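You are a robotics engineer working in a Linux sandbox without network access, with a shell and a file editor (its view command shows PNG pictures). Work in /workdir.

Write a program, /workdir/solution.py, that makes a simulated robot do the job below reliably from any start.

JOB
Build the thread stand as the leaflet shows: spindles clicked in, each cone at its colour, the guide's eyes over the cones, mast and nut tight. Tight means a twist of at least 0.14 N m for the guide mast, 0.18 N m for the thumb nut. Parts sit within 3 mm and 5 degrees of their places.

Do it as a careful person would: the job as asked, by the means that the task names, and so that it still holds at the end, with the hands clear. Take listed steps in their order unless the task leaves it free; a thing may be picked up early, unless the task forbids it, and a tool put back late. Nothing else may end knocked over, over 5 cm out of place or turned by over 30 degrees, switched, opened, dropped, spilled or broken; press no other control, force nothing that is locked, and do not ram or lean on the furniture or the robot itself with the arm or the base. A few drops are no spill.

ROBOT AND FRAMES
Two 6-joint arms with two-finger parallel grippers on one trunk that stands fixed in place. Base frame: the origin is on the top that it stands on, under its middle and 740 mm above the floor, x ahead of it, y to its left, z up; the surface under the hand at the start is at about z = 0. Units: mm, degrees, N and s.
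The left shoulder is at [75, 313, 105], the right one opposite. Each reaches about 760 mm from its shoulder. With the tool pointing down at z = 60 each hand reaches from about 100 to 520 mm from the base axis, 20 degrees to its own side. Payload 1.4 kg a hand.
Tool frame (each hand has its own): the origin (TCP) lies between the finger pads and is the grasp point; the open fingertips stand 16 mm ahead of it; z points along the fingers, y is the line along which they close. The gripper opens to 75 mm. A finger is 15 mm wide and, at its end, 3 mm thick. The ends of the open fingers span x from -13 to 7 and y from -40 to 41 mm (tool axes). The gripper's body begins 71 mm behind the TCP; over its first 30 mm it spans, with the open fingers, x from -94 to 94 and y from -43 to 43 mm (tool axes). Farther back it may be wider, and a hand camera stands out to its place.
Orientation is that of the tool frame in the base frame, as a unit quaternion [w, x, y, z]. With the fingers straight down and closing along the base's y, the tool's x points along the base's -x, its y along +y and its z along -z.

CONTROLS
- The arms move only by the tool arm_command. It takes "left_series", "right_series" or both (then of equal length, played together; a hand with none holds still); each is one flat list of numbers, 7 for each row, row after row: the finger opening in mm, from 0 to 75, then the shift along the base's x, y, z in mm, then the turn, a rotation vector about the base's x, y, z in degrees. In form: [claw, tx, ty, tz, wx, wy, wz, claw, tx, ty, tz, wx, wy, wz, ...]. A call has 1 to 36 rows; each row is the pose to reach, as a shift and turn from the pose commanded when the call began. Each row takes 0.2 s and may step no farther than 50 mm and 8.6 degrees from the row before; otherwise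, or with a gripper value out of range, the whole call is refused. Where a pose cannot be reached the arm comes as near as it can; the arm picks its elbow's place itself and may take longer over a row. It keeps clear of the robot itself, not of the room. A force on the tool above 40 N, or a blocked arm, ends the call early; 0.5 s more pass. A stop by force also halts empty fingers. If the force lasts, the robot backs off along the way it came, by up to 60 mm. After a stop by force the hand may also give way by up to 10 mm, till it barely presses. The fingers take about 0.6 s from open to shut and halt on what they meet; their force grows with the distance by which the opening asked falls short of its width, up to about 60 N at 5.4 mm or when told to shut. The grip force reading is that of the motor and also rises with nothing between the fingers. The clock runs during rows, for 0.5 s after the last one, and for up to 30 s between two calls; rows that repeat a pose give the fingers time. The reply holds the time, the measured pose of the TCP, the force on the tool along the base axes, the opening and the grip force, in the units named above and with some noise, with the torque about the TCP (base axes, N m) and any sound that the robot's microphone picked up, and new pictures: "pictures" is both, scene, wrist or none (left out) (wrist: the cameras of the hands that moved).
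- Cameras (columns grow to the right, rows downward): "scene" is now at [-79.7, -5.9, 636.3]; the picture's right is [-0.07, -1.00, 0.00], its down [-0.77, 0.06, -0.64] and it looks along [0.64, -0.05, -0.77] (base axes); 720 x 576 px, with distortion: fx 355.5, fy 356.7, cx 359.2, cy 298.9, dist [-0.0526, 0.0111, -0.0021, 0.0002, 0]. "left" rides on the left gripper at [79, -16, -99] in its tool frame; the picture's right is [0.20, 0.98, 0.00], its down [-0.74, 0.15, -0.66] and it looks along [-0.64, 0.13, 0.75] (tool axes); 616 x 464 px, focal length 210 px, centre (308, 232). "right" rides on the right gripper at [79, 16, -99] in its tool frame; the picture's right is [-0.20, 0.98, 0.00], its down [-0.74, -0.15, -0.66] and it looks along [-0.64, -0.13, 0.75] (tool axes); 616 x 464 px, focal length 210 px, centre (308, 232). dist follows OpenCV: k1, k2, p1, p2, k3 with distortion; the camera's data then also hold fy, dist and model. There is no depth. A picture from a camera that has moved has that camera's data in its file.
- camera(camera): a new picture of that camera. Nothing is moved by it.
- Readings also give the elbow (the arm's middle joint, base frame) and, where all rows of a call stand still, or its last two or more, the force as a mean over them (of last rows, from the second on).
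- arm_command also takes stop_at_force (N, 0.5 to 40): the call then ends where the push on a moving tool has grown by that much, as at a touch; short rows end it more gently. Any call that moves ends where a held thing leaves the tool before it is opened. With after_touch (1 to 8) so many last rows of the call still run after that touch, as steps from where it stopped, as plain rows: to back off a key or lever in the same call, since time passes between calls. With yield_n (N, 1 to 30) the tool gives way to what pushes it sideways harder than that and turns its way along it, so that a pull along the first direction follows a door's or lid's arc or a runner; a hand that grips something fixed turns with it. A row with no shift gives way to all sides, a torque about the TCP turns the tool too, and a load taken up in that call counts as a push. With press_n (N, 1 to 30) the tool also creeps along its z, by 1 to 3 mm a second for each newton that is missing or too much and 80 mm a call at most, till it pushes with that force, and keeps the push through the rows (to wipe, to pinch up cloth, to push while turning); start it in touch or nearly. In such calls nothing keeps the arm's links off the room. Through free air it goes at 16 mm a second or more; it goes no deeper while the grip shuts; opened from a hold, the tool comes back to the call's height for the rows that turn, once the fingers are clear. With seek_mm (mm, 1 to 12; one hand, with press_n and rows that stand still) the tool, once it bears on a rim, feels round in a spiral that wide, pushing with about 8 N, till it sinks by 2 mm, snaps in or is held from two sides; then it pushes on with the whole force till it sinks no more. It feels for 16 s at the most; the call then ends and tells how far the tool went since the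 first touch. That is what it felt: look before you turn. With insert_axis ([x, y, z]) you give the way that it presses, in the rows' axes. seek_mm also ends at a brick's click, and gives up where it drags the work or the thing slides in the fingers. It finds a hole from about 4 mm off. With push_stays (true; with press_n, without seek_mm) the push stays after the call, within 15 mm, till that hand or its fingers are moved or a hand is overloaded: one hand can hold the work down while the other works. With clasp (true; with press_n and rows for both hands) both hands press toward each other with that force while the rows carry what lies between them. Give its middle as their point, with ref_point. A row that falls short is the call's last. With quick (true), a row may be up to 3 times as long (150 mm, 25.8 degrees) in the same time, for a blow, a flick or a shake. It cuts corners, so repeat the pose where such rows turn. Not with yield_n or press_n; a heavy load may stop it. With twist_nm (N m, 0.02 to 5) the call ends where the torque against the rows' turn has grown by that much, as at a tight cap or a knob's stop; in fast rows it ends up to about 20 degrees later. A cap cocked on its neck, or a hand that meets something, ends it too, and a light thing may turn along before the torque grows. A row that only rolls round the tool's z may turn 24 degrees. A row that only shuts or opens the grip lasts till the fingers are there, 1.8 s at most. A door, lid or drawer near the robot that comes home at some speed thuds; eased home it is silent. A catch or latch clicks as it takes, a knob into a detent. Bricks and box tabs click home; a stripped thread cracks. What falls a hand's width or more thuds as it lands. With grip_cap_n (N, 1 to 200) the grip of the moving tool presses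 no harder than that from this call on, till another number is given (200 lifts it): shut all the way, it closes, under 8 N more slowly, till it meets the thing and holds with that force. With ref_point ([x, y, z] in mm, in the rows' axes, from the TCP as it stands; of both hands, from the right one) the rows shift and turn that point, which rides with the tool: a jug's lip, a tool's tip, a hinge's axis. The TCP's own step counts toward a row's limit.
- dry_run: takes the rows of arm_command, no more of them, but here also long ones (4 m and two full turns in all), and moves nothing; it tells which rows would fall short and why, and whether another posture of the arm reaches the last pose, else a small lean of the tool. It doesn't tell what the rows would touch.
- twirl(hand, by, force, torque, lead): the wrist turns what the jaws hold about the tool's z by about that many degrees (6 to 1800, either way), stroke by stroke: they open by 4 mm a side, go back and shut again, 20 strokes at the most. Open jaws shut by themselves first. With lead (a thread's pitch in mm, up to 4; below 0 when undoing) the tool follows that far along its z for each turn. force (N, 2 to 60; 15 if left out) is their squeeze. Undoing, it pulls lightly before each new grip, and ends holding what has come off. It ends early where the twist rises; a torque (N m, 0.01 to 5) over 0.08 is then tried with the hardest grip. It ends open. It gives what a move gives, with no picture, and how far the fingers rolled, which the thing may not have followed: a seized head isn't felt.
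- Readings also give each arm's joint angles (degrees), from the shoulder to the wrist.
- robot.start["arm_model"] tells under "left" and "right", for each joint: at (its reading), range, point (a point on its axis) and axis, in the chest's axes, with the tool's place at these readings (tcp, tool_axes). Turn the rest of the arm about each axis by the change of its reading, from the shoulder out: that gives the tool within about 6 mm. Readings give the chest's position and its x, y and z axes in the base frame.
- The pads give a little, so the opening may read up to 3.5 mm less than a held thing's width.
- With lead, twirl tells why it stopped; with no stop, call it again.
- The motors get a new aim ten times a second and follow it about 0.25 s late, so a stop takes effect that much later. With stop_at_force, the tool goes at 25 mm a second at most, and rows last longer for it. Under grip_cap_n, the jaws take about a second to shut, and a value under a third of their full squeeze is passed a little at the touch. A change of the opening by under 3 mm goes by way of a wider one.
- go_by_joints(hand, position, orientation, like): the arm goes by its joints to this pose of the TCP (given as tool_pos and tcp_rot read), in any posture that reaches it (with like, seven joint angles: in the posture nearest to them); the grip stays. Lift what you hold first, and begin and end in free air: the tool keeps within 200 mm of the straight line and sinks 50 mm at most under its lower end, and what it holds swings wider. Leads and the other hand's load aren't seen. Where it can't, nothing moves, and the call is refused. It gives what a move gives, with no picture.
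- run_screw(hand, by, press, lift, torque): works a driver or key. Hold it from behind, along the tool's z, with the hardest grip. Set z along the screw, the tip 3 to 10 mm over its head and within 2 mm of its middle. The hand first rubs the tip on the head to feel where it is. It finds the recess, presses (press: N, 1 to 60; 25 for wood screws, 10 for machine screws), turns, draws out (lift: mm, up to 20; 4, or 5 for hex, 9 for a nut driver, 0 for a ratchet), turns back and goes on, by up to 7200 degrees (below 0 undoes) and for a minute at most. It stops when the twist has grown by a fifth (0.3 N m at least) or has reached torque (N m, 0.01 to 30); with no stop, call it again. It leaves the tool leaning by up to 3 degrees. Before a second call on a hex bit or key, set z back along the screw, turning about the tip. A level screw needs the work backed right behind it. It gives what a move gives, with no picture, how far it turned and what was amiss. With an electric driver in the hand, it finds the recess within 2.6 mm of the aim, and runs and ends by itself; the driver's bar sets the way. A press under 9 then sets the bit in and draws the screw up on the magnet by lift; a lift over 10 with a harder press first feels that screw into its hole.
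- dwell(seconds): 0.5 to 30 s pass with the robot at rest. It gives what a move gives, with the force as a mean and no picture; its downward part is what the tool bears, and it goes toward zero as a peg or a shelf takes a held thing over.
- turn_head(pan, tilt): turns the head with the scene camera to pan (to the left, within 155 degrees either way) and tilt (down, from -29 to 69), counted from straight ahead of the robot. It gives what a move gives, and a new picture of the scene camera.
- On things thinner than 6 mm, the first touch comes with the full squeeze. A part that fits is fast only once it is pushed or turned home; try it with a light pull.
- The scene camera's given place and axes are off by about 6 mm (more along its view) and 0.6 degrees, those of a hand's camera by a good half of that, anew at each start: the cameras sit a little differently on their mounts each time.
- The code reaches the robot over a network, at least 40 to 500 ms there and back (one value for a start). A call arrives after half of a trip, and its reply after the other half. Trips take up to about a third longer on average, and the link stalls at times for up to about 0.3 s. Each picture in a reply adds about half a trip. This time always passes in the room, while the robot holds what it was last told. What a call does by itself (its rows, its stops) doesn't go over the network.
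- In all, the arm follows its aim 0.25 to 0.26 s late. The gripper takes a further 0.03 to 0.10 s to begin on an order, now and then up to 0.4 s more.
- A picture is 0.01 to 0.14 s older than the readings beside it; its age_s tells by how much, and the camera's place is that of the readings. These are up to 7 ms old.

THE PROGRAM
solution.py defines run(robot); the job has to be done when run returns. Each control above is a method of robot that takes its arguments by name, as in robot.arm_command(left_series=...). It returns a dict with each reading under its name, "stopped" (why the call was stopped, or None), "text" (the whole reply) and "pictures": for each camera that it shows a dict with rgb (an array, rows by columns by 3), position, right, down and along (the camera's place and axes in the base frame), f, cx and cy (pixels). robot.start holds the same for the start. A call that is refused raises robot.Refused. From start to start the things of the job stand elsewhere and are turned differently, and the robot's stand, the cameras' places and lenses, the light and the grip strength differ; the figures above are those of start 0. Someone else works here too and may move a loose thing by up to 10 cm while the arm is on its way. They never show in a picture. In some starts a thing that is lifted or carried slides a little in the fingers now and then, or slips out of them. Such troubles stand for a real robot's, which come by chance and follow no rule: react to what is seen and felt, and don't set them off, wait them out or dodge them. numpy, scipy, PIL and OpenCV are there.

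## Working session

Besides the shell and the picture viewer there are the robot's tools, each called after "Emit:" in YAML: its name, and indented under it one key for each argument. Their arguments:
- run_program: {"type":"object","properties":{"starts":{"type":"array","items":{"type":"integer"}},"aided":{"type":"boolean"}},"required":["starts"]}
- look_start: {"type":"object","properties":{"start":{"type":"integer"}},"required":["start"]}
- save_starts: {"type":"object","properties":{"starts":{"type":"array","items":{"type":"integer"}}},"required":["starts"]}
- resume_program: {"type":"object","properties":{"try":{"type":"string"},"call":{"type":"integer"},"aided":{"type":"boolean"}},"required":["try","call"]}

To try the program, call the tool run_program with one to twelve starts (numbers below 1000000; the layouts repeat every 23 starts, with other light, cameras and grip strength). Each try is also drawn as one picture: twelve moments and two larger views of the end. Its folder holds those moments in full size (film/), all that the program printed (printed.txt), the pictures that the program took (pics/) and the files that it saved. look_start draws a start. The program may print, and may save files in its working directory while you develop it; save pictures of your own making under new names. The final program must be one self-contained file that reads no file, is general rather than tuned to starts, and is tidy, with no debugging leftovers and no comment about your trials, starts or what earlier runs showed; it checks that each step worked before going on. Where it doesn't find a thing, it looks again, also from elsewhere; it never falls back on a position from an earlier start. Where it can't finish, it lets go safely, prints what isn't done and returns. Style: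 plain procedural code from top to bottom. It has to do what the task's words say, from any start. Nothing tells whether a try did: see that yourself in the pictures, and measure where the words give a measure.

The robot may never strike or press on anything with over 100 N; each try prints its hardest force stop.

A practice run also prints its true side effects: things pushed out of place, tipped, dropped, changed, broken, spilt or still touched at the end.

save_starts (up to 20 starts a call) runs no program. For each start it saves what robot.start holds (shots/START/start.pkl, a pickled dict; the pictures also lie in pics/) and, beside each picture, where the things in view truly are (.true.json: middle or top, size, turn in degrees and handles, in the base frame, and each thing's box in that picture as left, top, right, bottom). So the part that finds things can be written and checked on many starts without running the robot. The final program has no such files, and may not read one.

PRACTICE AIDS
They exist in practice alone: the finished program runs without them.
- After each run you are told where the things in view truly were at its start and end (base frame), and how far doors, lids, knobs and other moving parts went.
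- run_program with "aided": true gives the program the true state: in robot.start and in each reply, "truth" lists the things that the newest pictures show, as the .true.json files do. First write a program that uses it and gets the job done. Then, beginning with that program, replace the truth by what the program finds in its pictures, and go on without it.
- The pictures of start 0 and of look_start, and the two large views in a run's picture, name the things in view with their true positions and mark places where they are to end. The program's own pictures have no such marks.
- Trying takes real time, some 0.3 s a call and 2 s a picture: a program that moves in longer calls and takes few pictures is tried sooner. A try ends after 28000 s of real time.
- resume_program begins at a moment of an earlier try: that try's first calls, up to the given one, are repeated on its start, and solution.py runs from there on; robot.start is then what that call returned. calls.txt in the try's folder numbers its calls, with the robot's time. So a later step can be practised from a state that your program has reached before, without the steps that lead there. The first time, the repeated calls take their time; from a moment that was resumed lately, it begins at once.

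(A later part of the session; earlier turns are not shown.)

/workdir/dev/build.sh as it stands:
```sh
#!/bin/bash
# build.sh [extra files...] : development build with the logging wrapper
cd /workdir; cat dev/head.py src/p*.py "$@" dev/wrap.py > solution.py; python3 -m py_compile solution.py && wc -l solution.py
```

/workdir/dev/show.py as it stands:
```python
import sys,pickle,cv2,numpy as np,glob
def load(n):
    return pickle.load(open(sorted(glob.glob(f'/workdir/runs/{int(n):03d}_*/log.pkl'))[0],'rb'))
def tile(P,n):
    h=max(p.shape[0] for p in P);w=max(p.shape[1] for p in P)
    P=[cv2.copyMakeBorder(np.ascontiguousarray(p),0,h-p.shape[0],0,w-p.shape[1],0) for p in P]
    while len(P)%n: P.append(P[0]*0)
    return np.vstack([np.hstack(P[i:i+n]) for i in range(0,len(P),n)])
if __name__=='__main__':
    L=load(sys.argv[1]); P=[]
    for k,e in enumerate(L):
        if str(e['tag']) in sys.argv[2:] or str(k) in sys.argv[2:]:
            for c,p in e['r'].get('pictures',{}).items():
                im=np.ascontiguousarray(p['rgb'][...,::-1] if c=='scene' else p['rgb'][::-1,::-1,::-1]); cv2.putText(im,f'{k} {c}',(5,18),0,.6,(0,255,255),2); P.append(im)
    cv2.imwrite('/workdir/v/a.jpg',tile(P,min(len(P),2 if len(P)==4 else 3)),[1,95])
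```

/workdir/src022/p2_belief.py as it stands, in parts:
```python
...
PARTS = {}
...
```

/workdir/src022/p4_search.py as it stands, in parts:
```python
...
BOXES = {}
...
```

```bash
cd /workdir; cat src/p8*; cat dev/head.py dev/wrap.py
```

```text
# ------------------------------------------------------------------ picking up

def miss_of(pose, goal):
    """The shift and turn from a pose to a goal."""
    return np.r_[goal[0] - pose[0], turn_vector(goal[1] @ pose[1].T)]


def height_over(name, seat):
    return (part_pose(name)[0] - seat_pose(seat)[0])[2]


def off_axis(name, seat):
    return norm((part_pose(name)[0] - seat_pose(seat)[0])[:2])


def aligned(name, seat, height):
    """The pose at a height over a seat that a part reaches with the least spin."""
    spin = heading(seat_pose(seat)[1].T @ part_pose(name)[1])
    return seat_pose(seat, height, spin - wrap(spin, np.pi / 2) * (name == "guide" and seat["base"] == "plate"))


def settle(hand, pose_of, goal, spread, tries=7):
    """Nudges the arm until a pose that rides with the tool is within a spread of its goal. Returns the distance left."""
    allowed = np.diag(1 / spread)
    for count in range(tries):
        miss = miss_of(pose_of(), goal)
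        dbg("   miss", miss[:3], miss[3:] / DEG)
        if norm(allowed @ miss) < 1 + 0.2 * max(count - 2, 0):
            break
        nudge(hand, pose_of()[0], miss, allowed)
    return norm(pose_of()[0] - goal[0])


def shift(hand, goal, speed, learn=True):
    follow(hand, straight(hand, goal, speed), learn)


def confirm(hand, name, reach, *also):
    """Looks whether a part is still where it was, and searches the same picture for those that are not."""
    holder, view = PARTS[name]["holder"], look(hand, *also, name, reach=reach)
    absent = [other for other, seen in view["seen"].items() if seen is False]
    gone = holder != "plate" and PARTS[name]["misses"] > (2 if holder == "rack" else 0)
    if gone:
        forget(name)
    find_missing(view, absent)
    if gone:
        EMPTY_SPOTS.append(LOST[name])
    if gone or set(also) & set(absent):
        raise Trouble(f"the {PART_KINDS[name]} is not where it was")


def grip_on(hand, name):
    return chain(invert(part_pose(name)), tool_pose(hand))


def shut_on(hand, name, force=200):
    set_grip(hand, 0, force)
    ARMS[hand]["width"] = ARMS[hand]["gap"] + 1.5
    if abs(ARMS[hand]["width"] - hold_of(PART_KINDS[name], grip_on(hand, name))[1]) > 5:
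        forget(name)
        raise Trouble(f"the fingers missed the {PART_KINDS[name]}")


def note_grasp(hand, name):
    """The part now rides with the hand, and the shut fingers have centred it between them."""
    height = hold_of(PART_KINDS[name], grip_on(hand, name))[0]

    def pinched():
        return chain(own_pose(name), (height * UP, np.eye(3)))
    hand_over(name, hand)
    doubt(name, about(pinched()[0] - own_pose(name)[0], np.r_[0.7, 2.5, 0.7, np.array([2, 1.2, 2]) * DEG]))
    rates, (place, axes) = sensitivity(pinched, [name]), pinched()
    rows = np.array([rates[1], np.cross(axes[:, 2], [0, 1, 0]) @ rates[3:]])
    information = np.diag(1 / np.array([0.3, 0.4 * DEG]) ** 2)
    fuse(rows, information, -information @ [place[1], axes[1, 2]])
    PARTS[name]["misses"] = 0


def grasp(plan):
    """Goes to a part, makes sure that it is there, and shuts the fingers on it."""
    hand, name = plan["hand"], plan["name"]
    kind, arm, rise = PARTS[name]["kind"], ARMS[hand], GRIPS[PARTS[name]["kind"]]["rise"]

    def aim(height=0.0):
        return raised(chain(part_pose(name), plan["grip"]), height)
    arm["failed"].append(aim())
    park(OTHER[hand])
    arm["grip"] = plan["opening"]
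    travel(hand, joints_for(hand, aim(rise)))
    confirm(hand, name, 280, *filter(None, [PARTS[name]["holder"]]))
    if stance_cost(hand, aim(), arm["grip"], 0, surroundings(name), 4) == np.inf:
        raise Trouble(f"something is in the way to the {kind}")
    if norm(miss_of(tool_pose(hand), aim())[:2]) > 8:
        shift(hand, aim(rise - 10), 0.3)
    shift(hand, aim(3), 0.3)
    confirm(hand, name, 0)
    if settle(hand, lambda: tool_pose(hand), aim(), pose_spread(1.2, 1.2, 1.5, 4)) > 5:
        raise Trouble(f"the fingers don't get to the {kind}")
    shut_on(hand, name)
    dbg("gap", arm["gap"], miss_of(tool_pose(hand), aim())[:3])
    arm["failed"].pop()
    note_grasp(hand, name)


def see_hold(hand, *also):
    """Sees how the held part lies in the fingers, which may have closed in on its thin top. Returns the view."""
    name, arm = held_by(hand), ARMS[hand]
    height, width = GRIPS[PART_KINDS[name]]["holds"][-1]
    before = own_pose(name)  # dbg
    if width < 0.7 * arm["width"] and abs(arm["gap"] + 1 - width) < 3:
        arm["width"], axes = width, own_pose(name)[1]
        set_part(name, PART_KINDS[name], (11 * UP - height * axes[:, 2], axes), pose_spread(2, 3, 3, 3), hand, height)
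    view = look(hand, name, *also, reach=0)
    if not view["seen"][name]:
        measure(view, name, 0.55, 3.5 * looseness(name))
    dbg("  held", ARMS[hand]["gap"], PARTS[name]["misses"], miss_of(before, own_pose(name)) / np.r_[1, 1, 1, DEG, DEG, DEG])
    return view


def check_hold(hand, *also):
    """Makes sure that the part is still well in the fingers. Returns the view."""
    name, view = held_by(hand), see_hold(hand, *also)
    if ARMS[hand]["gap"] + 1.5 < 0.7 * ARMS[hand]["width"]:
        raise Trouble(f"the {PART_KINDS[name]} has slipped")
    if PARTS[name]["misses"] > 2:
        raise Trouble(f"the {PART_KINDS[name]} has shifted in the fingers")
    if view["seen"].get("plate") is False:
        raise Trouble("the base plate is not where it was")
    return view


def draw_out(hand, name):
    """Draws a gripped spindle straight out of its hole, and makes sure that the rack stays behind."""
    hole, rack = seat_on("rack", RACK_HOLES[name] - PIN * UP), part_pose("rack")
    dbg("  draw", lean(part_pose(name)) / DEG, miss_of(part_pose(name), aligned(name, hole, 0))[:3])
    if lean(part_pose(name)) > 1.2 * DEG:
        settle(hand, lambda: part_pose(name), aligned(name, hole, 1), pose_spread(1.2, 3, 0.9, 10), 3)
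    start = tool_pose(hand)
    shift(hand, raised(start, 26), 0.15)
    view = check_hold(hand)
    if measure(view, "rack") is False:
        measure(view, "rack", 0.7, about(rack[1] @ RACK_HOLES[name], pose_spread(3, 15, 4, 2)))
    dbg("  rack", view["fits"].get("rack") if "fits" in view else None)
    PARTS["rack"]["misses"] = 0
    dbg("  drawn", height_over(name, hole), miss_of(rack, part_pose("rack")) / np.r_[1, 1, 1, DEG, DEG, DEG], PARTS["rack"]["misses"])
    if height_over(name, hole) < PIN and seat_pose(hole, PIN)[0][2] > RACK_TOP + 8:
        shift(hand, start, 0.15)
        hand_over(name, "rack")
        note_found("rack", rack, [])
        raise Trouble("the rack came up with the spindle")


def pick(plan):
    hand, name = plan["hand"], plan["name"]
    from_rack = name in racked()
    grasp(plan)
    if from_rack:
        draw_out(hand, name)
    else:
        shift(hand, raised(tool_pose(hand), GRIPS[PARTS[name]["kind"]]["rise"]), 0.3)
        check_hold(hand)


# ------------------------------------------------------------------ setting down

PLAY = {"mast": 1.4, "spindle": 1.5, "pad": 1.6, "adapter": 1.6, "guide": 1.0, "nut": 1.2, **{colour: 3.5 for colour in COLOURS}}
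# Where to feel for a hole, beyond and to the left of where it is seen; a camera tells distance less well than direction.
AIMS = [(0, 0), (1.6, 0), (-1.6, 0), (0.8, 1.1), (0.8, -1.1), (3, 0), (-1, -1.2), (-1, 1.2), (2.2, 1), (2.2, -1), (-3, 0),
        (0, 2.2), (0, -2.2), (4.2, 0)]


def clicked():
    return "snap" in ROBOT["heard"] or "click" in ROBOT["heard"]


def carrying(hand, goal):
    """The tool's pose that brings the held part to a pose."""
    return chain(goal, invert(own_pose(held_by(hand))))


def occupant(kind, seat):
    """The part of this kind that is already on the seat's pin or in its hole, if any."""
    for name, part in PARTS.items():
        started = part["holder"] in SIDE and height_over(name, seat) < seat["entry"] - 2.5
        if part["kind"] == kind and off_axis(name, seat) < 12 and (started or part["holder"] == "plate"):
            return name
    return None


def bring_over(hand, name, seat):
    """Carries the held part over its seat. Returns the spin that it is to have there."""
    cost, spin = place_cost(hand, PARTS[name]["kind"], invert(own_pose(name)), seat, surroundings(name), 3)
    if cost == np.inf:
        raise Trouble(f"the {PARTS[name]['kind']} is held so that it can't be set in place")
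    travel(hand, joints_for(hand, carrying(hand, seat_pose(seat, seat["entry"] + 15, spin))))
    return spin


def mouth_of(seat, spin, stack):
    """The pose in which a part meets its hole, or the tip of the pin that stands among the parts of this stack."""
    place, axes = seat_pose(seat, seat["entry"], spin)
    for foot, pin in (part_pose(name) for name in stack if PARTS[name]["kind"] in ("mast", "spindle")):
        place = foot + pin[:, 2] * (place - foot)[2]
    return place, axes


def try_entry(hand, name, mouth, aim, stack):
    """Pushes the held part gently down at an offset from the mouth of its seat, and tells whether it has gone in."""
    enough, play = 3.7 if name == "nut" else 5.2, PLAY[PART_KINDS[name]]
    for push in (8, 11) if name == "mast" else (8, 11, 14):
        shift(hand, carrying(hand, raised(chain(aim, mouth), -push)), 0.08, learn=False)
        miss = miss_of(part_pose(name), mouth)
        dbg("  lowered", -miss[:3] - aim[0], ARMS[hand]["force"])
        if miss[2] > enough:
            check_hold(hand, "plate", *stack)
            miss = miss_of(part_pose(name), mouth)
            dbg("  seen at", -miss[:3] - aim[0], lean(part_pose(name)) / DEG)
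            if miss[2] > enough - 0.8 and norm(miss[:2]) < 3.5 + play:
                return True
        if miss[2] < (3 if norm(miss[:2] + aim[0][:2]) > 1 + play else 1.5):
            break
    return False


def insert(hand, name, seat):
    """Brings the held part to its seat and starts it in the hole or on the pin, feeling about while it stays on the rim."""
    kind, spin = PARTS[name]["kind"], bring_over(hand, name, seat)
    spread = (pose_spread(0.6, 2.5, 1.5, 1.5) if kind == "guide" else pose_spread(2.2, 6, 4, 20) if kind in COLOURS else
              pose_spread(0.9, 3, 2, 10) if kind in ("pad", "adapter") else pose_spread(0.6, 2.5, 1, 10))
    stack = [other for other, part in PARTS.items() if part["holder"] == "plate" and off_axis(other, seat) < 10]
    check_hold(hand, "plate", *stack)
    for ahead, aside in AIMS:
        aim = rot_z(facing(tool_pose(hand))) @ [ahead, aside, 0], np.eye(3)
        shift(hand, carrying(hand, raised(chain(aim, mouth_of(seat, spin, stack)), 4)), 0.2)
        check_hold(hand, "plate", *stack)
        mouth = mouth_of(seat, spin, stack)
        dbg("  aim", aim[0][:2], (mouth[0] - seat_pose(seat)[0])[:2])
        settle(hand, lambda: part_pose(name), raised(chain(aim, mouth), 3), spread)
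        if try_entry(hand, name, mouth, aim, stack) or (kind == "spindle" and clicked()):
            return
    shift(hand, raised(tool_pose(hand), 15), 0.2)
    raise Trouble(f"the {kind} does not go on")


def withdraw(hand, height):
    joints = ARMS[hand]["joints"]
    follow(hand, paced(hand, [lifted(hand, joints, part) for part in np.linspace(0, height, 6)], 0.4))


def let_go(hand, kind):
    """Opens the fingers and draws them up, clear of a part of this kind."""
    set_grip(hand, max(min(ARMS[hand]["width"] + 18, 75), ARMS[hand]["grip"]))
    withdraw(hand, GRIPS[kind]["rise"])


def set_down(hand, name, seat):
    """Sets the held part on the table. A guide that is stood on its edge to be turned over slides down off the fingers."""
    kind = PARTS[name]["kind"]
    bring_over(hand, name, seat)
    see_hold(hand)
    shift(hand, carrying(hand, aligned(name, seat, 5)), 0.2)
    settle(hand, lambda: part_pose(name), aligned(name, seat, 5), pose_spread(5, 2, 1.5, 10))
    shift(hand, carrying(hand, aligned(name, seat, -3)), 0.08, learn=False)
    relax(hand)
    on_edge = kind == "guide" and np.sin(lean(part_pose(name))) > 0.5
    set_part(name, kind, resting(kind, part_pose(name)), pose_spread(4, 0.1, 0.1, 3), pivot=MIDDLE[kind][2])
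    if on_edge:
        set_grip(hand, 75)
        shift(hand, chain(tool_pose(hand), (-80 * UP, np.eye(3))), 0.25)
    let_go(hand, kind)
    confirm(hand, name, 220)


# ------------------------------------------------------------------ fastening

FIRM_TWIST = 0.42


def press(hand, point, force):
    """Presses straight down at a point for a moment."""
    joints = ARMS[hand]["joints"]
    way = np.linalg.solve(jacobian(hand, joints, point), np.r_[-UP, 0, 0, 0])
    rest, push = joints + leads(hand, joints, way), pushing(hand, joints, point, -force * UP)
    play(hand, [rest + share * push for share in (0.2, 0.4, 0.6, 0.8, 1, 1)])
    dbg("  press", force, ARMS[hand]["force"], miss_of(pose_at(hand, joints), tool_pose(hand))[:3])
    relax(hand)


def click_in(hand, name, seat):
    """Presses a spindle, harder and harder, until it is heard to click."""
    shift(hand, carrying(hand, aligned(name, seat, 0)), 0.08, learn=False)
    for force in (6, 9, 13, 18):
        press(hand, part_pose(name)[0], force)
        if clicked():
            seat["fast"] = True
            hand_over(name, "plate")
            let_go(hand, "spindle")
            return
        check_hold(hand, "plate")
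        if height_over(name, seat) > PIN - 4:
            break
    shift(hand, raised(tool_pose(hand), PIN + 2), 0.1, learn=False)
    raise Trouble("the spindle does not click in")


def slide_on(hand, name, seat):
    """Takes a part down its pin, as far as there is room for the hand, and lets it go well centred."""
    shift(hand, carrying(hand, aligned(name, seat, max(seat["stop"] - 2, 3))), 0.17, learn=False)
    if not seat["stop"]:
        check_hold(hand, "plate")
        spread = pose_spread(1.5, 1.5, 2, 0.6) if name == "guide" else pose_spread(0.9, 1.5, 1.5, 10)
        settle(hand, lambda: part_pose(name), aligned(name, seat, 2), spread, 5)
    dbg("  down", miss_of(seat_pose(seat, seat["stop"]), part_pose(name))[:3], ARMS[hand]["force"])
    hand_over(name, "plate")
    let_go(hand, PARTS[name]["kind"])


def twist(hand, point, torque):
    """Twists the gripped part steadily clockwise for a moment. Returns the twist with which it resists."""
    joints = ARMS[hand]["joints"]
    way = np.linalg.solve(jacobian(hand, joints, point), np.r_[0, 0, 0, -UP])
    rest, push = joints + leads(hand, joints, way), pushing(hand, joints, point, 0 * UP, -torque * UP)
    play(hand, [rest + 0.8 * push] + [rest + push] * 3)
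    dbg("  twist", torque, ARMS[hand]["torque"], ARMS[hand]["force"], miss_of(pose_at(hand, joints), tool_pose(hand))[5] / DEG, ARMS[hand]["gap"])
    return ARMS[hand]["torque"][2]


def screw_on(hand, name, seat):
    """Turns a part down its thread, stroke by stroke, until it stands firm against a twist well above the one asked for."""
    kind = PARTS[name]["kind"]
    shift(hand, carrying(hand, aligned(name, seat, max(height_over(name, seat) - 6, 0))), 0.08, learn=False)
    head = GRIPS[kind]["holds"][0]
    if lean(tool_pose(hand)) < 115 * DEG or hold_of(kind, grip_on(hand, name)) != head:
        raise Trouble(f"the {kind} needs another grip to be screwed")
    grip, middle = invert(own_pose(name)), bearing(hand, seat_pose(seat)[0])
    grip = chain((np.zeros(3), rot_z(-facing(grip))), grip)
    set_part(name, kind, raised(seat["pose"], height_over(name, seat)), pose_spread(0.2, 1.5, 0.2, 0), "plate")

    def joints_at(angle):
        return joints_for(hand, chain((part_pose(name)[0], rot_z(angle)), grip))

    def angle_now():
        return middle + wrap(facing(tool_pose(hand)) - middle)

    def arc(end, speed):
        return paced(hand, [joints_at(angle) for angle in np.linspace(angle_now(), end, 30)], speed)

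    def end_of_arc(step):
        angle, world = middle, surroundings(name)
        while abs(angle - middle) < 80 * DEG and joint_margin(joints_at(angle + step)) > 5 * DEG and stance_cost(
                hand, pose_at(hand, joints_at(angle + step)), head[1] + 24, 0, world) < 9:
            angle += step
        return angle

    def tighten():
        set_grip(hand, 0)
        felt = [twist(hand, part_pose(name)[0], 0.5)]
        while felt[-1] < FIRM_TWIST and angle_now() > last and len(felt) < 25 and (len(felt) < 3 or np.mean(felt[-3:]) > 0.14):
            felt.append(twist(hand, part_pose(name)[0], 0.7))
        relax(hand)
        return felt[-1] >= FIRM_TWIST or (len(felt) == 25 and np.mean(felt[-10:]) > 0.75 * FIRM_TWIST)
    first, last, stops = end_of_arc(2 * DEG), end_of_arc(-2 * DEG), 0
    dbg("screw", height_over(name, seat), first / DEG, last / DEG)
    for stroke in range(45):
        shut_on(hand, name, 30)
        place, path = part_pose(name)[0], arc(last, 0.6 if height_over(name, seat) < 1.8 else 0.9)
        commands = [command + pushing(hand, joints, place, -2 * UP) for command, joints in zip(led(hand, path), path)]
        stopped = play(hand, commands + [commands[-1], path[-1] + ARMS[hand]["ease"]], twist_nm=0.25)["stopped"]
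        dbg("  stroke", stroke, ARMS[hand]["torque"], miss_of(seat_pose(seat), chain(tool_pose(hand), invert(grip)))[:3], ARMS[hand]["gap"])
        stops = stops + 1 if stopped else 0
        tight = stopped and tighten()
        set_grip(hand, head[1] + 18)
        doubt(name, about(0 * UP, pose_spread(0, 0.7, 0, 0)))
        if stopped or stroke % 2 == 0:
            look(hand, *(["mast", "guide"] if kind == "nut" else []), name, "plate", reach=0)
            dbg("  height", height_over(name, seat), wrap(heading(own_pose("guide")[1]), np.pi / 2) / DEG if kind == "nut" else "")
        if tight and height_over(name, seat) < 2:
            seat["fast"] = True
            withdraw(hand, GRIPS[kind]["rise"])
            return
        if stops > 5:
            raise Trouble(f"the {kind} jams before it is down")
        follow(hand, arc(first, 1))
    raise Trouble(f"the {kind} does not get tight")


def sits_well(name, seat, limit):
    """Whether a part on the plate is within so many millimetres of its place, and the guide's eyes as well."""
    kind, pose = PARTS[name]["kind"], own_pose(name)
    miss = middle_of(kind, pose) - middle_of(kind, seat["pose"])
    askew = abs(wrap(heading(pose[1]), np.pi / 2)) * norm(HOLES[0]) * (name == "guide")
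    return max(norm(miss[:2]), abs(miss[2]) - 0.7, askew) < limit and lean(pose) < 3.5 * DEG


def inspect(name, seat, hand=None, height=0.0):
    """Sees how a part sits at about a height on its pin or in its hole, from more sides where in doubt or where it has much play.

    Each view votes on whether it is there at all, and so does a hand that has just let go of it.
    """
    kind, votes = PART_KINDS[name], int(hand is not None)
    spread = (pose_spread(3, 3, 12, 12) if height else pose_spread(0.2, 2, 0.4, 0) if kind in ("mast", "spindle", "nut") else
              pose_spread(2 if kind in COLOURS else 0.6, 3, 1, 3))
    set_part(name, kind, raised(spun(seat["pose"], heading(own_pose(name)[1]) if name in PARTS else 0), height), spread, "plate")
    for aside in (0, 40, -40):
        view = (look(hand, "plate", name, reach=220) if hand and not aside else
                look_at(middle_of(kind, seat_pose(seat, height)), aside, 70, "plate", name))
        seen = view and (view["seen"][name] or measure(view, name, 0.6, about(0 * UP, pose_spread(1, seat["entry"] / 3, 4, 12))))
        votes += {True: 1, None: 0, False: -1}[seen]
        dbg("PLACED", name, votes, own_pose(name)[0] - seat["pose"][0], lean(own_pose(name)) / DEG, wrap(heading(own_pose(name)[1]), np.pi / 2) / DEG)
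        if votes > 1 and sits_well(name, seat, 1.8) and kind not in COLOURS:
            return
    if votes < 1 and not seat["fast"]:
        forget(name)





import os as _os; _os.environ["OMP_NUM_THREADS"]=_os.environ["OPENBLAS_NUM_THREADS"]="1"


# ---- development wrapper (not part of the final program)
import pickle as _pickle, time as _time, os as _os, traceback as _tb, sys as _sys
np.set_printoptions(suppress=True, linewidth=170, precision=2)
cv2.setNumThreads(1)
_LOG = []
_NOTES = []
def dbg(*a):
    line = f"[{len(_LOG) - 1}] " + " ".join(f"{x:.2f}" if isinstance(x, float) else str(x) for x in a)
    _NOTES.append(line)
    if _os.environ.get("ECHO"): print(line)
    elif not _os.environ.get("REPLAY"): open("dbg.txt", "a").write(line + "\n")
_STATE = ("BELIEF", "PARTS", "ARMS", "WOOD", "LOST", "EMPTY_SPOTS", "BOXES", "SOUGHT_IN_VAIN")
_CAP = 6300
_T0 = _time.time()
def keep_state(tag=""):
    dbg("STATE", tag)
    if not _os.environ.get("REPLAY"):
        _pickle.dump({k: globals()[k] for k in _STATE if k in globals()}, open(f"state_{len(_LOG) - 1}.pkl", "wb"))
        _pickle.dump(_LOG, open("log.pkl", "wb"))
def load_state(blob):
    for k, v in _pickle.loads(blob).items():
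        globals()[k].clear()
        (globals()[k].extend if isinstance(v, list) else globals()[k].update)(v)
def _lite(r):
    r = dict(r)
    r["pictures"] = {c: {k: v for k, v in p.items() if k != "rgb"} for c, p in (r.get("pictures") or {}).items()}
    return r
class _Logged:
    def __init__(self, robot):
        self.robot, self.start, self.Refused = robot, robot.start, robot.Refused
        _LOG.append(dict(name="start", args={}, r=_lite(robot.start)))
    def __getattr__(self, name):
        def call(**k):
            t = _time.time()
            if t - _T0 > _CAP and not _os.environ.get("REPLAY"): raise RuntimeError("dev time cap")
            f, who = _sys._getframe(1), []
            while f and f.f_code.co_name != "run": who.append(f.f_code.co_name); f = f.f_back
            e = dict(name=name, args=k, who=who[::-1], cpu=_time.process_time(), cmd={h: a.get("command") for h, a in ARMS.items()}, band={h: np.copy(a.get("band")) for h, a in ARMS.items()})
            try: r = getattr(self.robot, name)(**k)
            except self.Refused as x:
                _LOG.append(dict(e, r=None, refused=str(x))); dbg("REFUSED", name, str(x)[:200]); raise
            _LOG.append(dict(e, r=_lite(r), dt=_time.time() - t))
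            if r.get("stopped"): dbg("STOPPED", r["stopped"])
            for line in r["text"].split("\n"):
                if not line.startswith(("clock", "left_", "right_", "chest", "head pan", "left joints", "right joints", "stop")) and name != "camera" and line.strip(): dbg("TEXT", line[:200])
            return r
        return call
_run = run
def run(robot):
    t = _time.time()
    try: _run(_Logged(robot))
    except Exception:
        dbg(_tb.format_exc()); print(_tb.format_exc()[-600:])
    finally:
        keep_state("end"); print("calls", len(_LOG), "cpu", round(_time.process_time()), "real", round(_time.time() - t))
def resume(robot, path):
    load_state(open(path, "rb").read()); ROBOT["robot"] = robot; note_reply(robot.start)
```

```bash
cd /workdir; cat dev/smoke.py; echo ------; cat dev/t7.py; echo ------; cat dev/lib.py; diff -r src src022 | head -150
```

```text
"""Kinematic stand-in for the robot: finds Python errors and planning dead ends. smoke.py RUN:START ...  (env DROP=p: random drops)"""
__name__='x'
exec(open('t7.py').read())
import collections
def keep_state(*a): pass
CL=[0,0]; rng=np.random.default_rng(int(os.environ.get('SEED',0))); DROP=float(os.environ.get('DROP',0)); FELL={}
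def play(hand,commands,**o):
    arm=ARMS[hand]; arm['command']=commands[-1]; note_joints(hand,commands[-1]-arm['ease']); CL[0]+=1; CL[1]+=.5+.2*len(commands)
    arm['force']=np.zeros(3); arm['torque']=np.array([0,0,.5]); ROBOT['heard']='snap'
    arm['gap']=arm['grip']
    if arm['grip']==0:
        p=tool_pose(hand)[0]; n=min((n for n in PARTS if n not in('plate','rack')),key=lambda n:norm(chain(part_pose(n),(hold_of(PARTS[n]['kind'],grip_on(hand,n))[0]*UP,I))[0]-p)); arm['gap']=hold_of(PARTS[n]['kind'],grip_on(hand,n))[1]-1.5
        if held_by(hand) in FELL: arm['gap']=0
        elif held_by(hand) and rng.random()<DROP:
            if rng.random()<.5: FELL[n]=part_pose(n)[0]; arm['gap']=0; raise Trouble('drop '+n)
            raise Trouble('force '+n)
        if 'twist_nm' in o:
            BELIEF['mean'][BELIEF['slots'][n][2]]-=1; return dict(stopped='torque')
    return dict(stopped=None)
def act(*a,**k): pass
def take_stand(h,j): pass
def snap(c): return {}
def look(c,*f,reach=0): return dict(seen=collections.defaultdict(lambda:all(n not in FELL for n in f),plate=True))
def measure(v,n,*a,**k): return n not in FELL
def find_missing(v,names):
    for n in list(FELL):
      if n in missing():
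        k=PART_KINDS[n]; a=rng.choice(RESTING_LEANS_DEG[k][:1 if k=='guide' else 9])
        for _ in range(500):
            sp=(FELL[n]+rng.normal(0,50,3))*[1,1,0]; P=standing_on(k,sp+17*over_plate(sp)*UP,rot_z(rng.uniform(0,7))@rot_y(a*DEG))
            if gaps_to(placed(P,SKIN[k]),surroundings(n))[:-1].min()>-1: break
        print('  fell',n,a,sp.round()); set_part(n,k,P,pose_spread(1,1,1,1)); PARTS[n]['unsure']=True; PARTS[n]['P']=P; KEPT[n]=P; del FELL[n]
KEPT={}
def locate(n,views,r): set_part(n,PART_KINDS[n],KEPT[n],pose_spread(1,1,1,1))
for i in sys.argv[1:]:
    load(i); NOTES.clear(); t0=time.time(); CL[:]=0,0; ROBOT['pan']=5; FELL.clear()
    for a in ARMS.values(): a.update(command=a['joints'],ease=np.zeros(6),friction=np.ones(6),gap=75,width=0)
    try:
      for seats,fasten in leaflet():
        for kind,seat in hardest_first(seats):
            if any(p['kind']==kind and p['holder']!='plate' for p in PARTS.values()): install(kind,seat,fasten)
            else: set_part(next(n for n in PART_KINDS if PART_KINDS[n]==kind and n not in PARTS),kind,seat['pose'],pose_spread(1,1,1,1),'plate')
      for h in SIDE: park(h)
    except Trouble as x: print('FAILED',x)
    print(i,CL,'cpu',round(time.time()-t0),'tight travels',[round(n[3]) for n in NOTES if n[0]=='  travel' and n[3]<0],'screw',[round(n[2]-n[3]) for n in NOTES if n[0]=='screw'],[(n[1],round(n[3])) for n in NOTES if n[0]=='PLAN' and n[3]>7],flush=True)
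------
"""offline planning: t7.py RUN:START [fall]"""
exec(open('lib.py').read())
I=np.eye(3)
def load(f):
    import rp
    load_at(f,min(int(x.split('_')[-1][:-4]) for x in glob.glob(rp.folder(f)+'/state_*.pkl')))
    for h in SIDE: ARMS[h].update(joints=PARKED[h],grip=75,failed=[])
def tl(p): return f"{p['name'][:3]} {p['hand'][0].upper()}{np.arctan2(-p['grip'][1][2,0],-p['grip'][1][2,2])/DEG:.0f}h{hold_of(PARTS[p['name']]['kind'],p['grip'])[0]}o{p['opening']}r{np.arcsin(chain(part_pose(p['name']),p['grip'])[1][2,1])/DEG:.0f}/{p['cost']:.0f}" if 'grip' in p else 'NONE'
if __name__=='__main__':
  for i in sys.argv[1:]:
    load(i)
    steps=[[('mast',seat_on('plate',[0,0,0],13))]]+[[(k or COLOURS[c],seat_on('plate',56*CORNERS[c]+z*UP,d,s)) for c in range(4)] for k,z,d,s in (('spindle',-11,11,0),('pad',0,95,32),('adapter',10,85,22),(None,10,85,0))]+[[('guide',seat_on('plate',[0,0,165],26))],[('nut',seat_on('plate',[0,0,181],10))]]
    t0=time.time()
    for si,step in enumerate(steps):
      rng=np.random.default_rng([int(os.environ.get('SEED',0)),int(i.split(':')[1]),si])
      victim=rng.integers(len(step))
      for j,(k,seat) in enumerate(hardest_first(step)):
        names=[n for n in PARTS if PARTS[n]['kind']==k and PARTS[n]['holder']!='plate']; t=time.time()
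        if not names: set_part(next(n for n in PART_KINDS if PART_KINDS[n]==k and n not in PARTS),k,seat['pose'],pose_spread(1,1,1,1),'plate'); continue
        s=k[:2]+':'; p={}
        fall=os.environ.get('FALL') and j==victim and k[:2] in os.environ.get('K',k)
        if fall:
            names=names[:1]; n=names[0]; a=rng.choice([x for x in RESTING_LEANS_DEG[k] if x]) if k not in('pad','guide') else 0; p0=part_pose(n)[0]
            for _ in range(200):
                u=rng.random()**.6; sp=(p0*u+(1-u)*seat_pose(seat)[0]+rng.normal(0,45,3))*[1,1,0]; y=rng.uniform(0,360); P=standing_on(k,sp+17*over_plate(sp)*UP,rot_z(y*DEG)@rot_y(a*DEG))
                if gaps_to(placed(P,SKIN[k]),surroundings(n))[:-1].min()>-1 and gaps_to(np.vstack([placed(part_pose(o),SKIN[PARTS[o]['kind']]) for o in PARTS if o!=n]),(frusta_at(k,P),[]))[:-1].min()>-1: break
            forget(n); set_part(n,k,P,pose_spread(1,1,1,1)); s+=f"fell{a}@{sp[:2].round()}{'P'*int(over_plate(sp))}y{y:.0f} "
        for _ in range(6 if fall or not os.environ.get('FALL') else 0):
            p=next_move(names,seat)
            if p is NO_PLAN: p=clearing_move(names[0],seat)
            s+=tl(p)
            if 'grip' not in p or p['seat'] is seat: break
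            kk=PARTS[p['name']]['kind']; s+=f">{middle_of(kk,p['seat']['pose'])[:2]}l{lean(p['seat']['pose'])/DEG:.0f} "; set_part(p['name'],kk,resting(kk,p['seat']['pose']),pose_spread(1,1,1,1))
        if p is NO_PLAN: pickle.dump(({x:globals()[x] for x in ("BELIEF","PARTS","ARMS","LOST","BOXES")},names[0],seat),open(f'/tmp/none_{i[3:]}_{k}.pkl','wb'))
        if p and (os.environ.get('ALL') or 'NONE' in s or '>' in s or 'fell' in s or p['cost']>6): print(i,s+f" ({time.time()-t:.0f}s)",flush=True)
        set_part(p.get('name',names[0]),k,seat['pose'],pose_spread(1,1,1,1),'plate')
------
import os,sys,glob,pickle,json,time
sys.path.insert(0,'/workdir/dev')
from show import tile
for _f in sorted(glob.glob('/workdir/src/p*.py')): exec(compile(open(_f).read(),_f,'exec'))
def dbg(*a):
    if os.environ.get("ECHO"): print(*a)
    NOTES.append(a)
NOTES=[]
np.set_printoptions(suppress=True,linewidth=190,precision=2)
def ortho(view,name,rgb,w=40,z0=-8,z1=None,s=6,draw=True):
    kind=PARTS[name]['kind'];pose=PARTS[name]['fit']['pose'] if PARTS[name].get('fit') else part_pose(name); eye=camera_pose(view)[0]
    z1=z1 or HEIGHT[kind]+8; c=pose[0]+pose[1][:,2]*(z0+z1)/2
    d=(c-eye)/norm(c-eye); u=np.cross(d,pose[1][:,2]);u/=norm(u); v=np.cross(u,d); hh=max((z1-z0)/2,w*.8)
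    a,b=np.meshgrid(np.arange(-w,w,1/s),np.arange(hh,-hh,-1/s))
    im=cv2.remap(np.ascontiguousarray(rgb[...,::-1]),np.float32(pixels_of(view,c+a[...,None]*u+b[...,None]*v)),None,cv2.INTER_CUBIC); im=(255*(im/255)**.7).astype(np.uint8)
    if draw:
      for X in outline(view,kind,pose,standing_frusta(name))[0]:
        r=X-eye; Y=eye+r*((c-eye)@d)/(r@d)-c; cv2.circle(im,(int((Y@u+w)*s+.5),int((hh-Y@v)*s+.5)),1,(255,0,255),-1)
    return im
def overlay(view,rgb,names=None,s=1):
    im=np.ascontiguousarray(rgb[...,::-1]).copy(); im[cv2.Canny(view['hidden'].astype(np.uint8)*255,50,100)>0]=(255,255,0); im=cv2.resize(im,None,fx=s,fy=s,interpolation=cv2.INTER_CUBIC)
    for n in names or PARTS:
        X=outline(view,PARTS[n]['kind'],part_pose(n),standing_frusta(n))[0]
        for u,v in ((pixels_of(view,X)+.5)*s).astype(int): im[v:v+1+(s>1),u:u+1+(s>1)]=(255,0,255)
    return im if view['camera']=='scene' else np.ascontiguousarray(im[::-1,::-1])
def report():
    sd=np.sqrt(np.diag(BELIEF['cov']))
    for h in SIDE:
        sc=np.r_[np.full(18,1/DEG),1,1,1,np.full(3,1/DEG),1,1,1,np.full(3,1/DEG)]; v=value(h)*sc; s=sd[BELIEF['slots'][h]]*sc
        print(h,'off',v[:6],'flex',v[7:11],'play',v[12:18],'seat',v[18:24],'foot',v[24:],'sd',s[18:21])
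    print('scene',value('scene')*np.r_[1,1,1,np.full(3,1/DEG)],'plate',part_pose('plate')[0],heading(part_pose('plate')[1])/DEG)
def load_at(f,i):
    """belief of the last saved state at or before call i"""
    import rp
    d=rp.folder(f); n=max(k for k in (int(x.split('_')[-1][:-4]) for x in glob.glob(d+'/state_*.pkl')) if k<=i); S=pickle.load(open(f'{d}/state_{n}.pkl','rb'))
    start_belief(); EMPTY_SPOTS.clear(); row=S.pop('RACK_HOLES',None)
    for k,v in S.items():
        if k in globals(): globals()[k].clear(); (globals()[k].extend if isinstance(v,list) else globals()[k].update)(v)
    if row is not None:
        for p in PARTS.values(): p['unsure']=False
        (m,ax),_=BOXES.pop('rack'); set_part('rack','rack',(np.r_[m[:2],RACK_TOP],ax),pose_spread(3,.1,.1,2))
        for s in RACK_HOLES:
            if not PARTS[s].get('handled'): set_part(s,'spindle',(RACK_HOLES[s]-PIN*UP,np.eye(3)),pose_spread(.3,.2,.2,0),'rack',PIN)
    for p in PARTS.values(): p.setdefault('close_ups',0)
    global LOG,FILES,AT
    LOG,FILES=rp.pics(d); AT=n
def view_at(i):
    global AT
    for e in LOG[AT+1:i+1]:
        if e['r']: note_reply(e['r'])
    AT=i; c=next(iter(LOG[i]['r']['pictures'])); rgb=cv2.imread(FILES[i,c])[...,::-1]
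    v=make_view(c,dict(LOG[i]['r']['pictures'][c],rgb=rgb)); v['raw']=rgb; return v
def zoom(v,name,size=400,s=2):
    im=overlay(v,v['raw'],[name] if name in PARTS else ['plate'],s); c=pixels_of(v,middle_of(PART_KINDS[name],part_pose(name)) if name in PARTS else LOST[name])*s
    if v['camera']!='scene': c=np.array(im.shape[1::-1])-c
    return cv2.getRectSubPix(im,(size,size),tuple(map(float,np.clip(c,0,im.shape[1::-1]))))
diff -r src/p4_search.py src022/p4_search.py
4d3
< TABLE_ENDS = {}
6c5
< TABLE_GRID = np.mgrid[30:690:3, -750:1000:3, 0:1].reshape(3, -1).T.astype(float)
---
> TABLE_GRID = np.mgrid[30:690:3, -650:860:3, 0:1].reshape(3, -1).T.astype(float)
38,46d36
< def find_table(view):
<     """Notes where the wood ends on either side. Nothing is sought or set down beyond that, and a wall is close to the left end."""
<     for hand, side in SIDE.items():
<         grid = np.mgrid[400:720:20, 360:1100:5, 0:1].T[0] * [1, side, 1]
<         wood = lookup(view["tints"], TINTS.index("grey"), pixels_of(view, grid)) < 0.4
<         TABLE_ENDS[hand] = grid[np.cumsum(wood.mean(1) - 0.6).argmax(), 0, 1]
<     BOXES["side wall"] = (np.array([0, TABLE_ENDS["left"] + 140, 400]), np.eye(3)), np.array([1500, 100, 500])
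< 
< 
117,120d106
< def within_table(places, margin):
<     return (places[..., 1] > TABLE_ENDS["right"] + margin) & (places[..., 1] < TABLE_ENDS["left"] - margin)
< 
< 
124c110
<     free = within_table(spots, 20) & (~over_plate(spots, 8) | (over_plate(spots, -8) & (name in LOST)))
---
>     free = ~over_plate(spots, 8) | (over_plate(spots, -8) & (name in LOST))
diff -r src/p5_motion.py src022/p5_motion.py
87c87
< PARKED = {hand: np.array([140 * side, 28, 45, 80, 0, 0]) * DEG for hand, side in SIDE.items()}
---
> PARKED = {hand: np.array([135 * side, 30, 45, 80, 0, 0]) * DEG for hand, side in SIDE.items()}
229,230c229
<     swings = [end[0] * SIDE[hand] / DEG for end in ends]
<     via = [np.r_[np.clip(swing, 85, 118) * DEG * SIDE[hand], FOLDED] for swing in swings if max(swings) > 120]
---
>     via = [np.r_[85 * DEG * SIDE[hand], FOLDED]] if max(end[0] * SIDE[hand] for end in ends) > 120 * DEG else []
diff -r src/p6_looking.py src022/p6_looking.py
40,51d39
< def note_swing(view, name):
<     """A nut on its side rests in two ways that look much alike, so once it is held, each tilt between the fingers is tried."""
<     part, tool, others = PARTS[name], tool_pose(PARTS[name]["holder"]), standing_frusta(name)
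<     poses = [tipped(part["kind"], part_pose(name), np.r_[0, 0, 0, swing * DEG * tool[1][:, 1]]) for swing in (0, -12, 12, -28, 28)]
<     roots = [about(pose[1] @ MIDDLE[part["kind"]], pose_spread(2.5, 2.5, 3, 3)) for pose in poses]
<     fits = [best_fit(view, part["kind"], pose, others, root @ root.T) or dict(merit=0) for pose, root in zip(poses, roots)]
<     best = max(fits, key=lambda fit: fit["merit"])
<     if best["merit"] > max(fits[0]["merit"] + 0.15, 1.1):
<         dbg("  SWING", name, [round(fit["merit"], 2) for fit in fits])
<         set_part(name, part["kind"], chain(invert(tool), best["pose"]), pose_spread(1, 1, 2, 2), part["holder"])
< 
< 
61,62d48
<     if held_by(camera) == "nut":
<         note_swing(view, "nut")
106,107d91
<             if not TABLE_ENDS:
<                 find_table(view)
172c156
<         view = look_at(spot, 0, 130) if set(names) & set(missing()) and within_table(spot, 0) else None
---
>         view = look_at(spot, 0, 130) if set(names) & set(missing()) else None
diff -r src/p7_planning.py src022/p7_planning.py
41c41
<                     against = (min(((tilt - usual["tilt"]) / 30) ** 2, 5) + 0.4 * np.clip(abs(tilt) - 55, 0, 20) * (kind in ("mast", "nut"))
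---
>                     against = (min(((tilt - usual["tilt"]) / 30) ** 2, 5) + 8 * (kind in ("mast", "nut") and abs(tilt) > 70)
135d134
<     grid = grid[within_table(grid, 110)]
diff -r src/p8_handling.py src022/p8_handling.py
167,169c167,168
< # Where to feel for a hole, beyond and to the left of where it is seen; a camera tells distance less well than direction.
< AIMS = [(0, 0), (1.6, 0), (-1.6, 0), (0.8, 1.1), (0.8, -1.1), (3, 0), (-1, -1.2), (-1, 1.2), (2.2, 1), (2.2, -1), (-3, 0),
<         (0, 2.2), (0, -2.2), (4.2, 0)]
---
> # Where a hole may truly be from where it is seen: along the line of sight, a camera tells that less well than across it.
> SIGHT_ERRORS = np.vstack([np.zeros(3), SAMPLES[:300, :3], -SAMPLES[:300, :3]]) * [2.1, 0.7, 0]
207,208c206,207
< def try_entry(hand, name, mouth, aim, stack):
<     """Pushes the held part gently down at an offset from the mouth of its seat, and tells whether it has gone in."""
---
> def try_entry(hand, name, goal, stack):
>     """Pushes the held part gently down from a pose at the mouth of its seat, and tells whether it has gone in."""
211,213c210,212
<         shift(hand, carrying(hand, raised(chain(aim, mouth), -push)), 0.08, learn=False)
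<         miss = miss_of(part_pose(name), mouth)
<         dbg("  lowered", -miss[:3] - aim[0], ARMS[hand]["force"])
---
>         shift(hand, carrying(hand, raised(goal, -push)), 0.08, learn=False)
>         miss = miss_of(part_pose(name), goal)
>         dbg("  lowered", -miss[:3], ARMS[hand]["force"])
216,217c215,216
<             miss = miss_of(part_pose(name), mouth)
<             dbg("  seen at", -miss[:3] - aim[0], lean(part_pose(name)) / DEG)
---
>             miss = miss_of(part_pose(name), goal)
>             dbg("  seen at", -miss[:3], lean(part_pose(name)) / DEG)
220c219
<         if miss[2] < (3 if norm(miss[:2] + aim[0][:2]) > 1 + play else 1.5):
---
>         if miss[2] < (3 if norm(miss[:2]) > 1 + play else 1.5):
226,227c225,231
<     """Brings the held part to its seat and starts it in the hole or on the pin, feeling about while it stays on the rim."""
<     kind, spin = PARTS[name]["kind"], bring_over(hand, name, seat)
---
>     """Brings the held part to its seat and starts it in the hole or on the pin.
> 
>     Each time that it stays on the rim, that spot becomes unlikely, and the likeliest one left is tried,
>     allowing for how the arm drifts on its way down.
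>     """
>     kind, spin, odds, drift = PARTS[name]["kind"], bring_over(hand, name, seat), np.ones(len(SIGHT_ERRORS)), np.zeros(3)
>     aims = SIGHT_ERRORS @ rot_z(facing(tool_pose(hand))).T
232,233c236,238
<     for ahead, aside in AIMS:
<         aim = rot_z(facing(tool_pose(hand))) @ [ahead, aside, 0], np.eye(3)
---
>     for attempt in range(12):
>         chances = np.exp(-(norm(aims - aims[:, None], axis=2) / PLAY[kind]) ** 2) @ odds
>         aim = aims[np.argmax(chances) if attempt else 0] - drift, np.eye(3)
236,239c241,244
<         mouth = mouth_of(seat, spin, stack)
<         dbg("  aim", aim[0][:2], (mouth[0] - seat_pose(seat)[0])[:2])
<         settle(hand, lambda: part_pose(name), raised(chain(aim, mouth), 3), spread)
<         if try_entry(hand, name, mouth, aim, stack) or (kind == "spindle" and clicked()):
---
>         goal = chain(aim, mouth_of(seat, spin, stack))
>         dbg("  aim", aim[0][:2], (mouth_of(seat, spin, stack)[0] - seat_pose(seat)[0])[:2])
>         settle(hand, lambda: part_pose(name), raised(goal, 3), spread)
>         if try_entry(hand, name, goal, stack) or (kind == "spindle" and clicked()):
240a246,248
>         tried = (part_pose(name)[0] - mouth_of(seat, spin, stack)[0]) * [1, 1, 0]
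>         odds *= 1 - 0.8 * np.exp(-(norm(aims - tried, axis=1) / PLAY[kind]) ** 4)
>         drift += 0.6 * (np.clip(tried - aim[0], -3.5, 3.5) - drift)
395,396c403,404
< def inspect(name, seat, hand=None, height=0.0):
<     """Sees how a part sits at about a height on its pin or in its hole, from more sides where in doubt or where it has much play.
---
> def inspect(name, seat, hand=None):
>     """Sees how a part sits on its pin or in its hole, and from other sides too where in doubt or, as a cone does, it has much play.
401c409
<     spread = (pose_spread(3, 3, 12, 12) if height else pose_spread(0.2, 2, 0.4, 0) if kind in ("mast", "spindle", "nut") else
---
>     spread = (pose_spread(0.2, 2, 0.4, 0) if kind in ("mast", "spindle", "nut") else
403c411
<     set_part(name, kind, raised(spun(seat["pose"], heading(own_pose(name)[1]) if name in PARTS else 0), height), spread, "plate")
---
>     set_part(name, kind, spun(seat["pose"], heading(own_pose(name)[1]) if name in PARTS else 0), spread, "plate")
406c414
<                 look_at(middle_of(kind, seat_pose(seat, height)), aside, 70, "plate", name))
---
>                 look_at(middle_of(kind, seat_pose(seat)), aside, 70, "plate", name))
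414,416d421
```

```bash
cd /workdir/dev; export OMP_NUM_THREADS=1 OPENBLAS_NUM_THREADS=1
sed -i 's/"BOXES", "SOUGHT_IN_VAIN")/"BOXES", "SOUGHT_IN_VAIN", "TABLE_ENDS")/' wrap.py
python3 - <<'E'
s=open('lib.py').read()
if 'TABLE_ENDS' not in s:
    s=s.replace("    for p in PARTS.values(): p.setdefault('close_ups',0)\n","    for p in PARTS.values(): p.setdefault('close_ups',0)\n    if 'TABLE_ENDS' not in S:\n        TABLE_ENDS.update(left=float(os.environ.get('LEFT',700)),right=float(os.environ.get('RIGHT',-520))); BOXES['side wall']=(np.array([0,TABLE_ENDS['left']+140,400]),np.eye(3)),np.array([1500,100,500])\n")
    open('lib.py','w').write(s)
p='/workdir/src/p8_handling.py'; t=open(p).read().rstrip('\n')+'\n\n\n'; open(p,'w').write(t)
E
ls ../runs | tail -30
(time python3 smoke.py 18:53 18:85 > /tmp/s1.txt 2>&1) 2>&1 | grep real &
(time DROP=0.04 python3 smoke.py 18:79 18:47 > /tmp/s2.txt 2>&1) 2>&1 | grep real ; wait; cat /tmp/s1.txt /tmp/s2.txt
```

```text
020_start112
020_start113
020_start114
020_start92
020_start93
020_start95
020_start97
021_start115
021_start117
021_start118
021_start124
021_start126
021_start127
021_start133
021_start134
021_start135
021_start136
021_start137
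022_start139
022_start140
022_start142
022_start143
022_start144
022_start145
022_start146
022_start148
022_start151
022_start152
022_start153
022_start155
real	0m59.103s
real	1m28.983s
Trying again, as the guide has slipped.
18:53 [263, 694.9000000000002] cpu 32 tight travels [-1] screw [148, 124] []
Trying again, as the guide has slipped.
18:85 [254, 706.3999999999997] cpu 27 tight travels [] screw [138, 104] []
Trying again, as force mast.
Trying again, as force spindle 0.
Trying again, as force spindle 0.
Trying again, as drop spindle 1.
  fell spindle 1 90 [387.  16.   0.]
Trying again, as force red.
Trying again, as the red is held so that it can't be set in place.
Trying again, as force yellow.
Trying again, as force yellow.
Trying again, as the guide has slipped.
18:79 [320, 858.6000000000007] cpu 37 tight travels [] screw [130, 116] [('spindle 1', 8)]
Trying again, as drop spindle 2.
  fell spindle 2 90 [384. -10.  -0.]
Trying again, as force pad 2.
Trying again, as the guide has slipped.
18:47 [275, 723.0999999999998] cpu 52 tight travels [-7, 0] screw [128, 104] [('spindle 2', 16), ('adapter 1', 7)]
```

```bash
cd /workdir; cp -r src src023; dev/build.sh; df -h /workdir | tail -1
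```

```text
2491 solution.py
/dev/vda        252G   13G   69G  16% /
```

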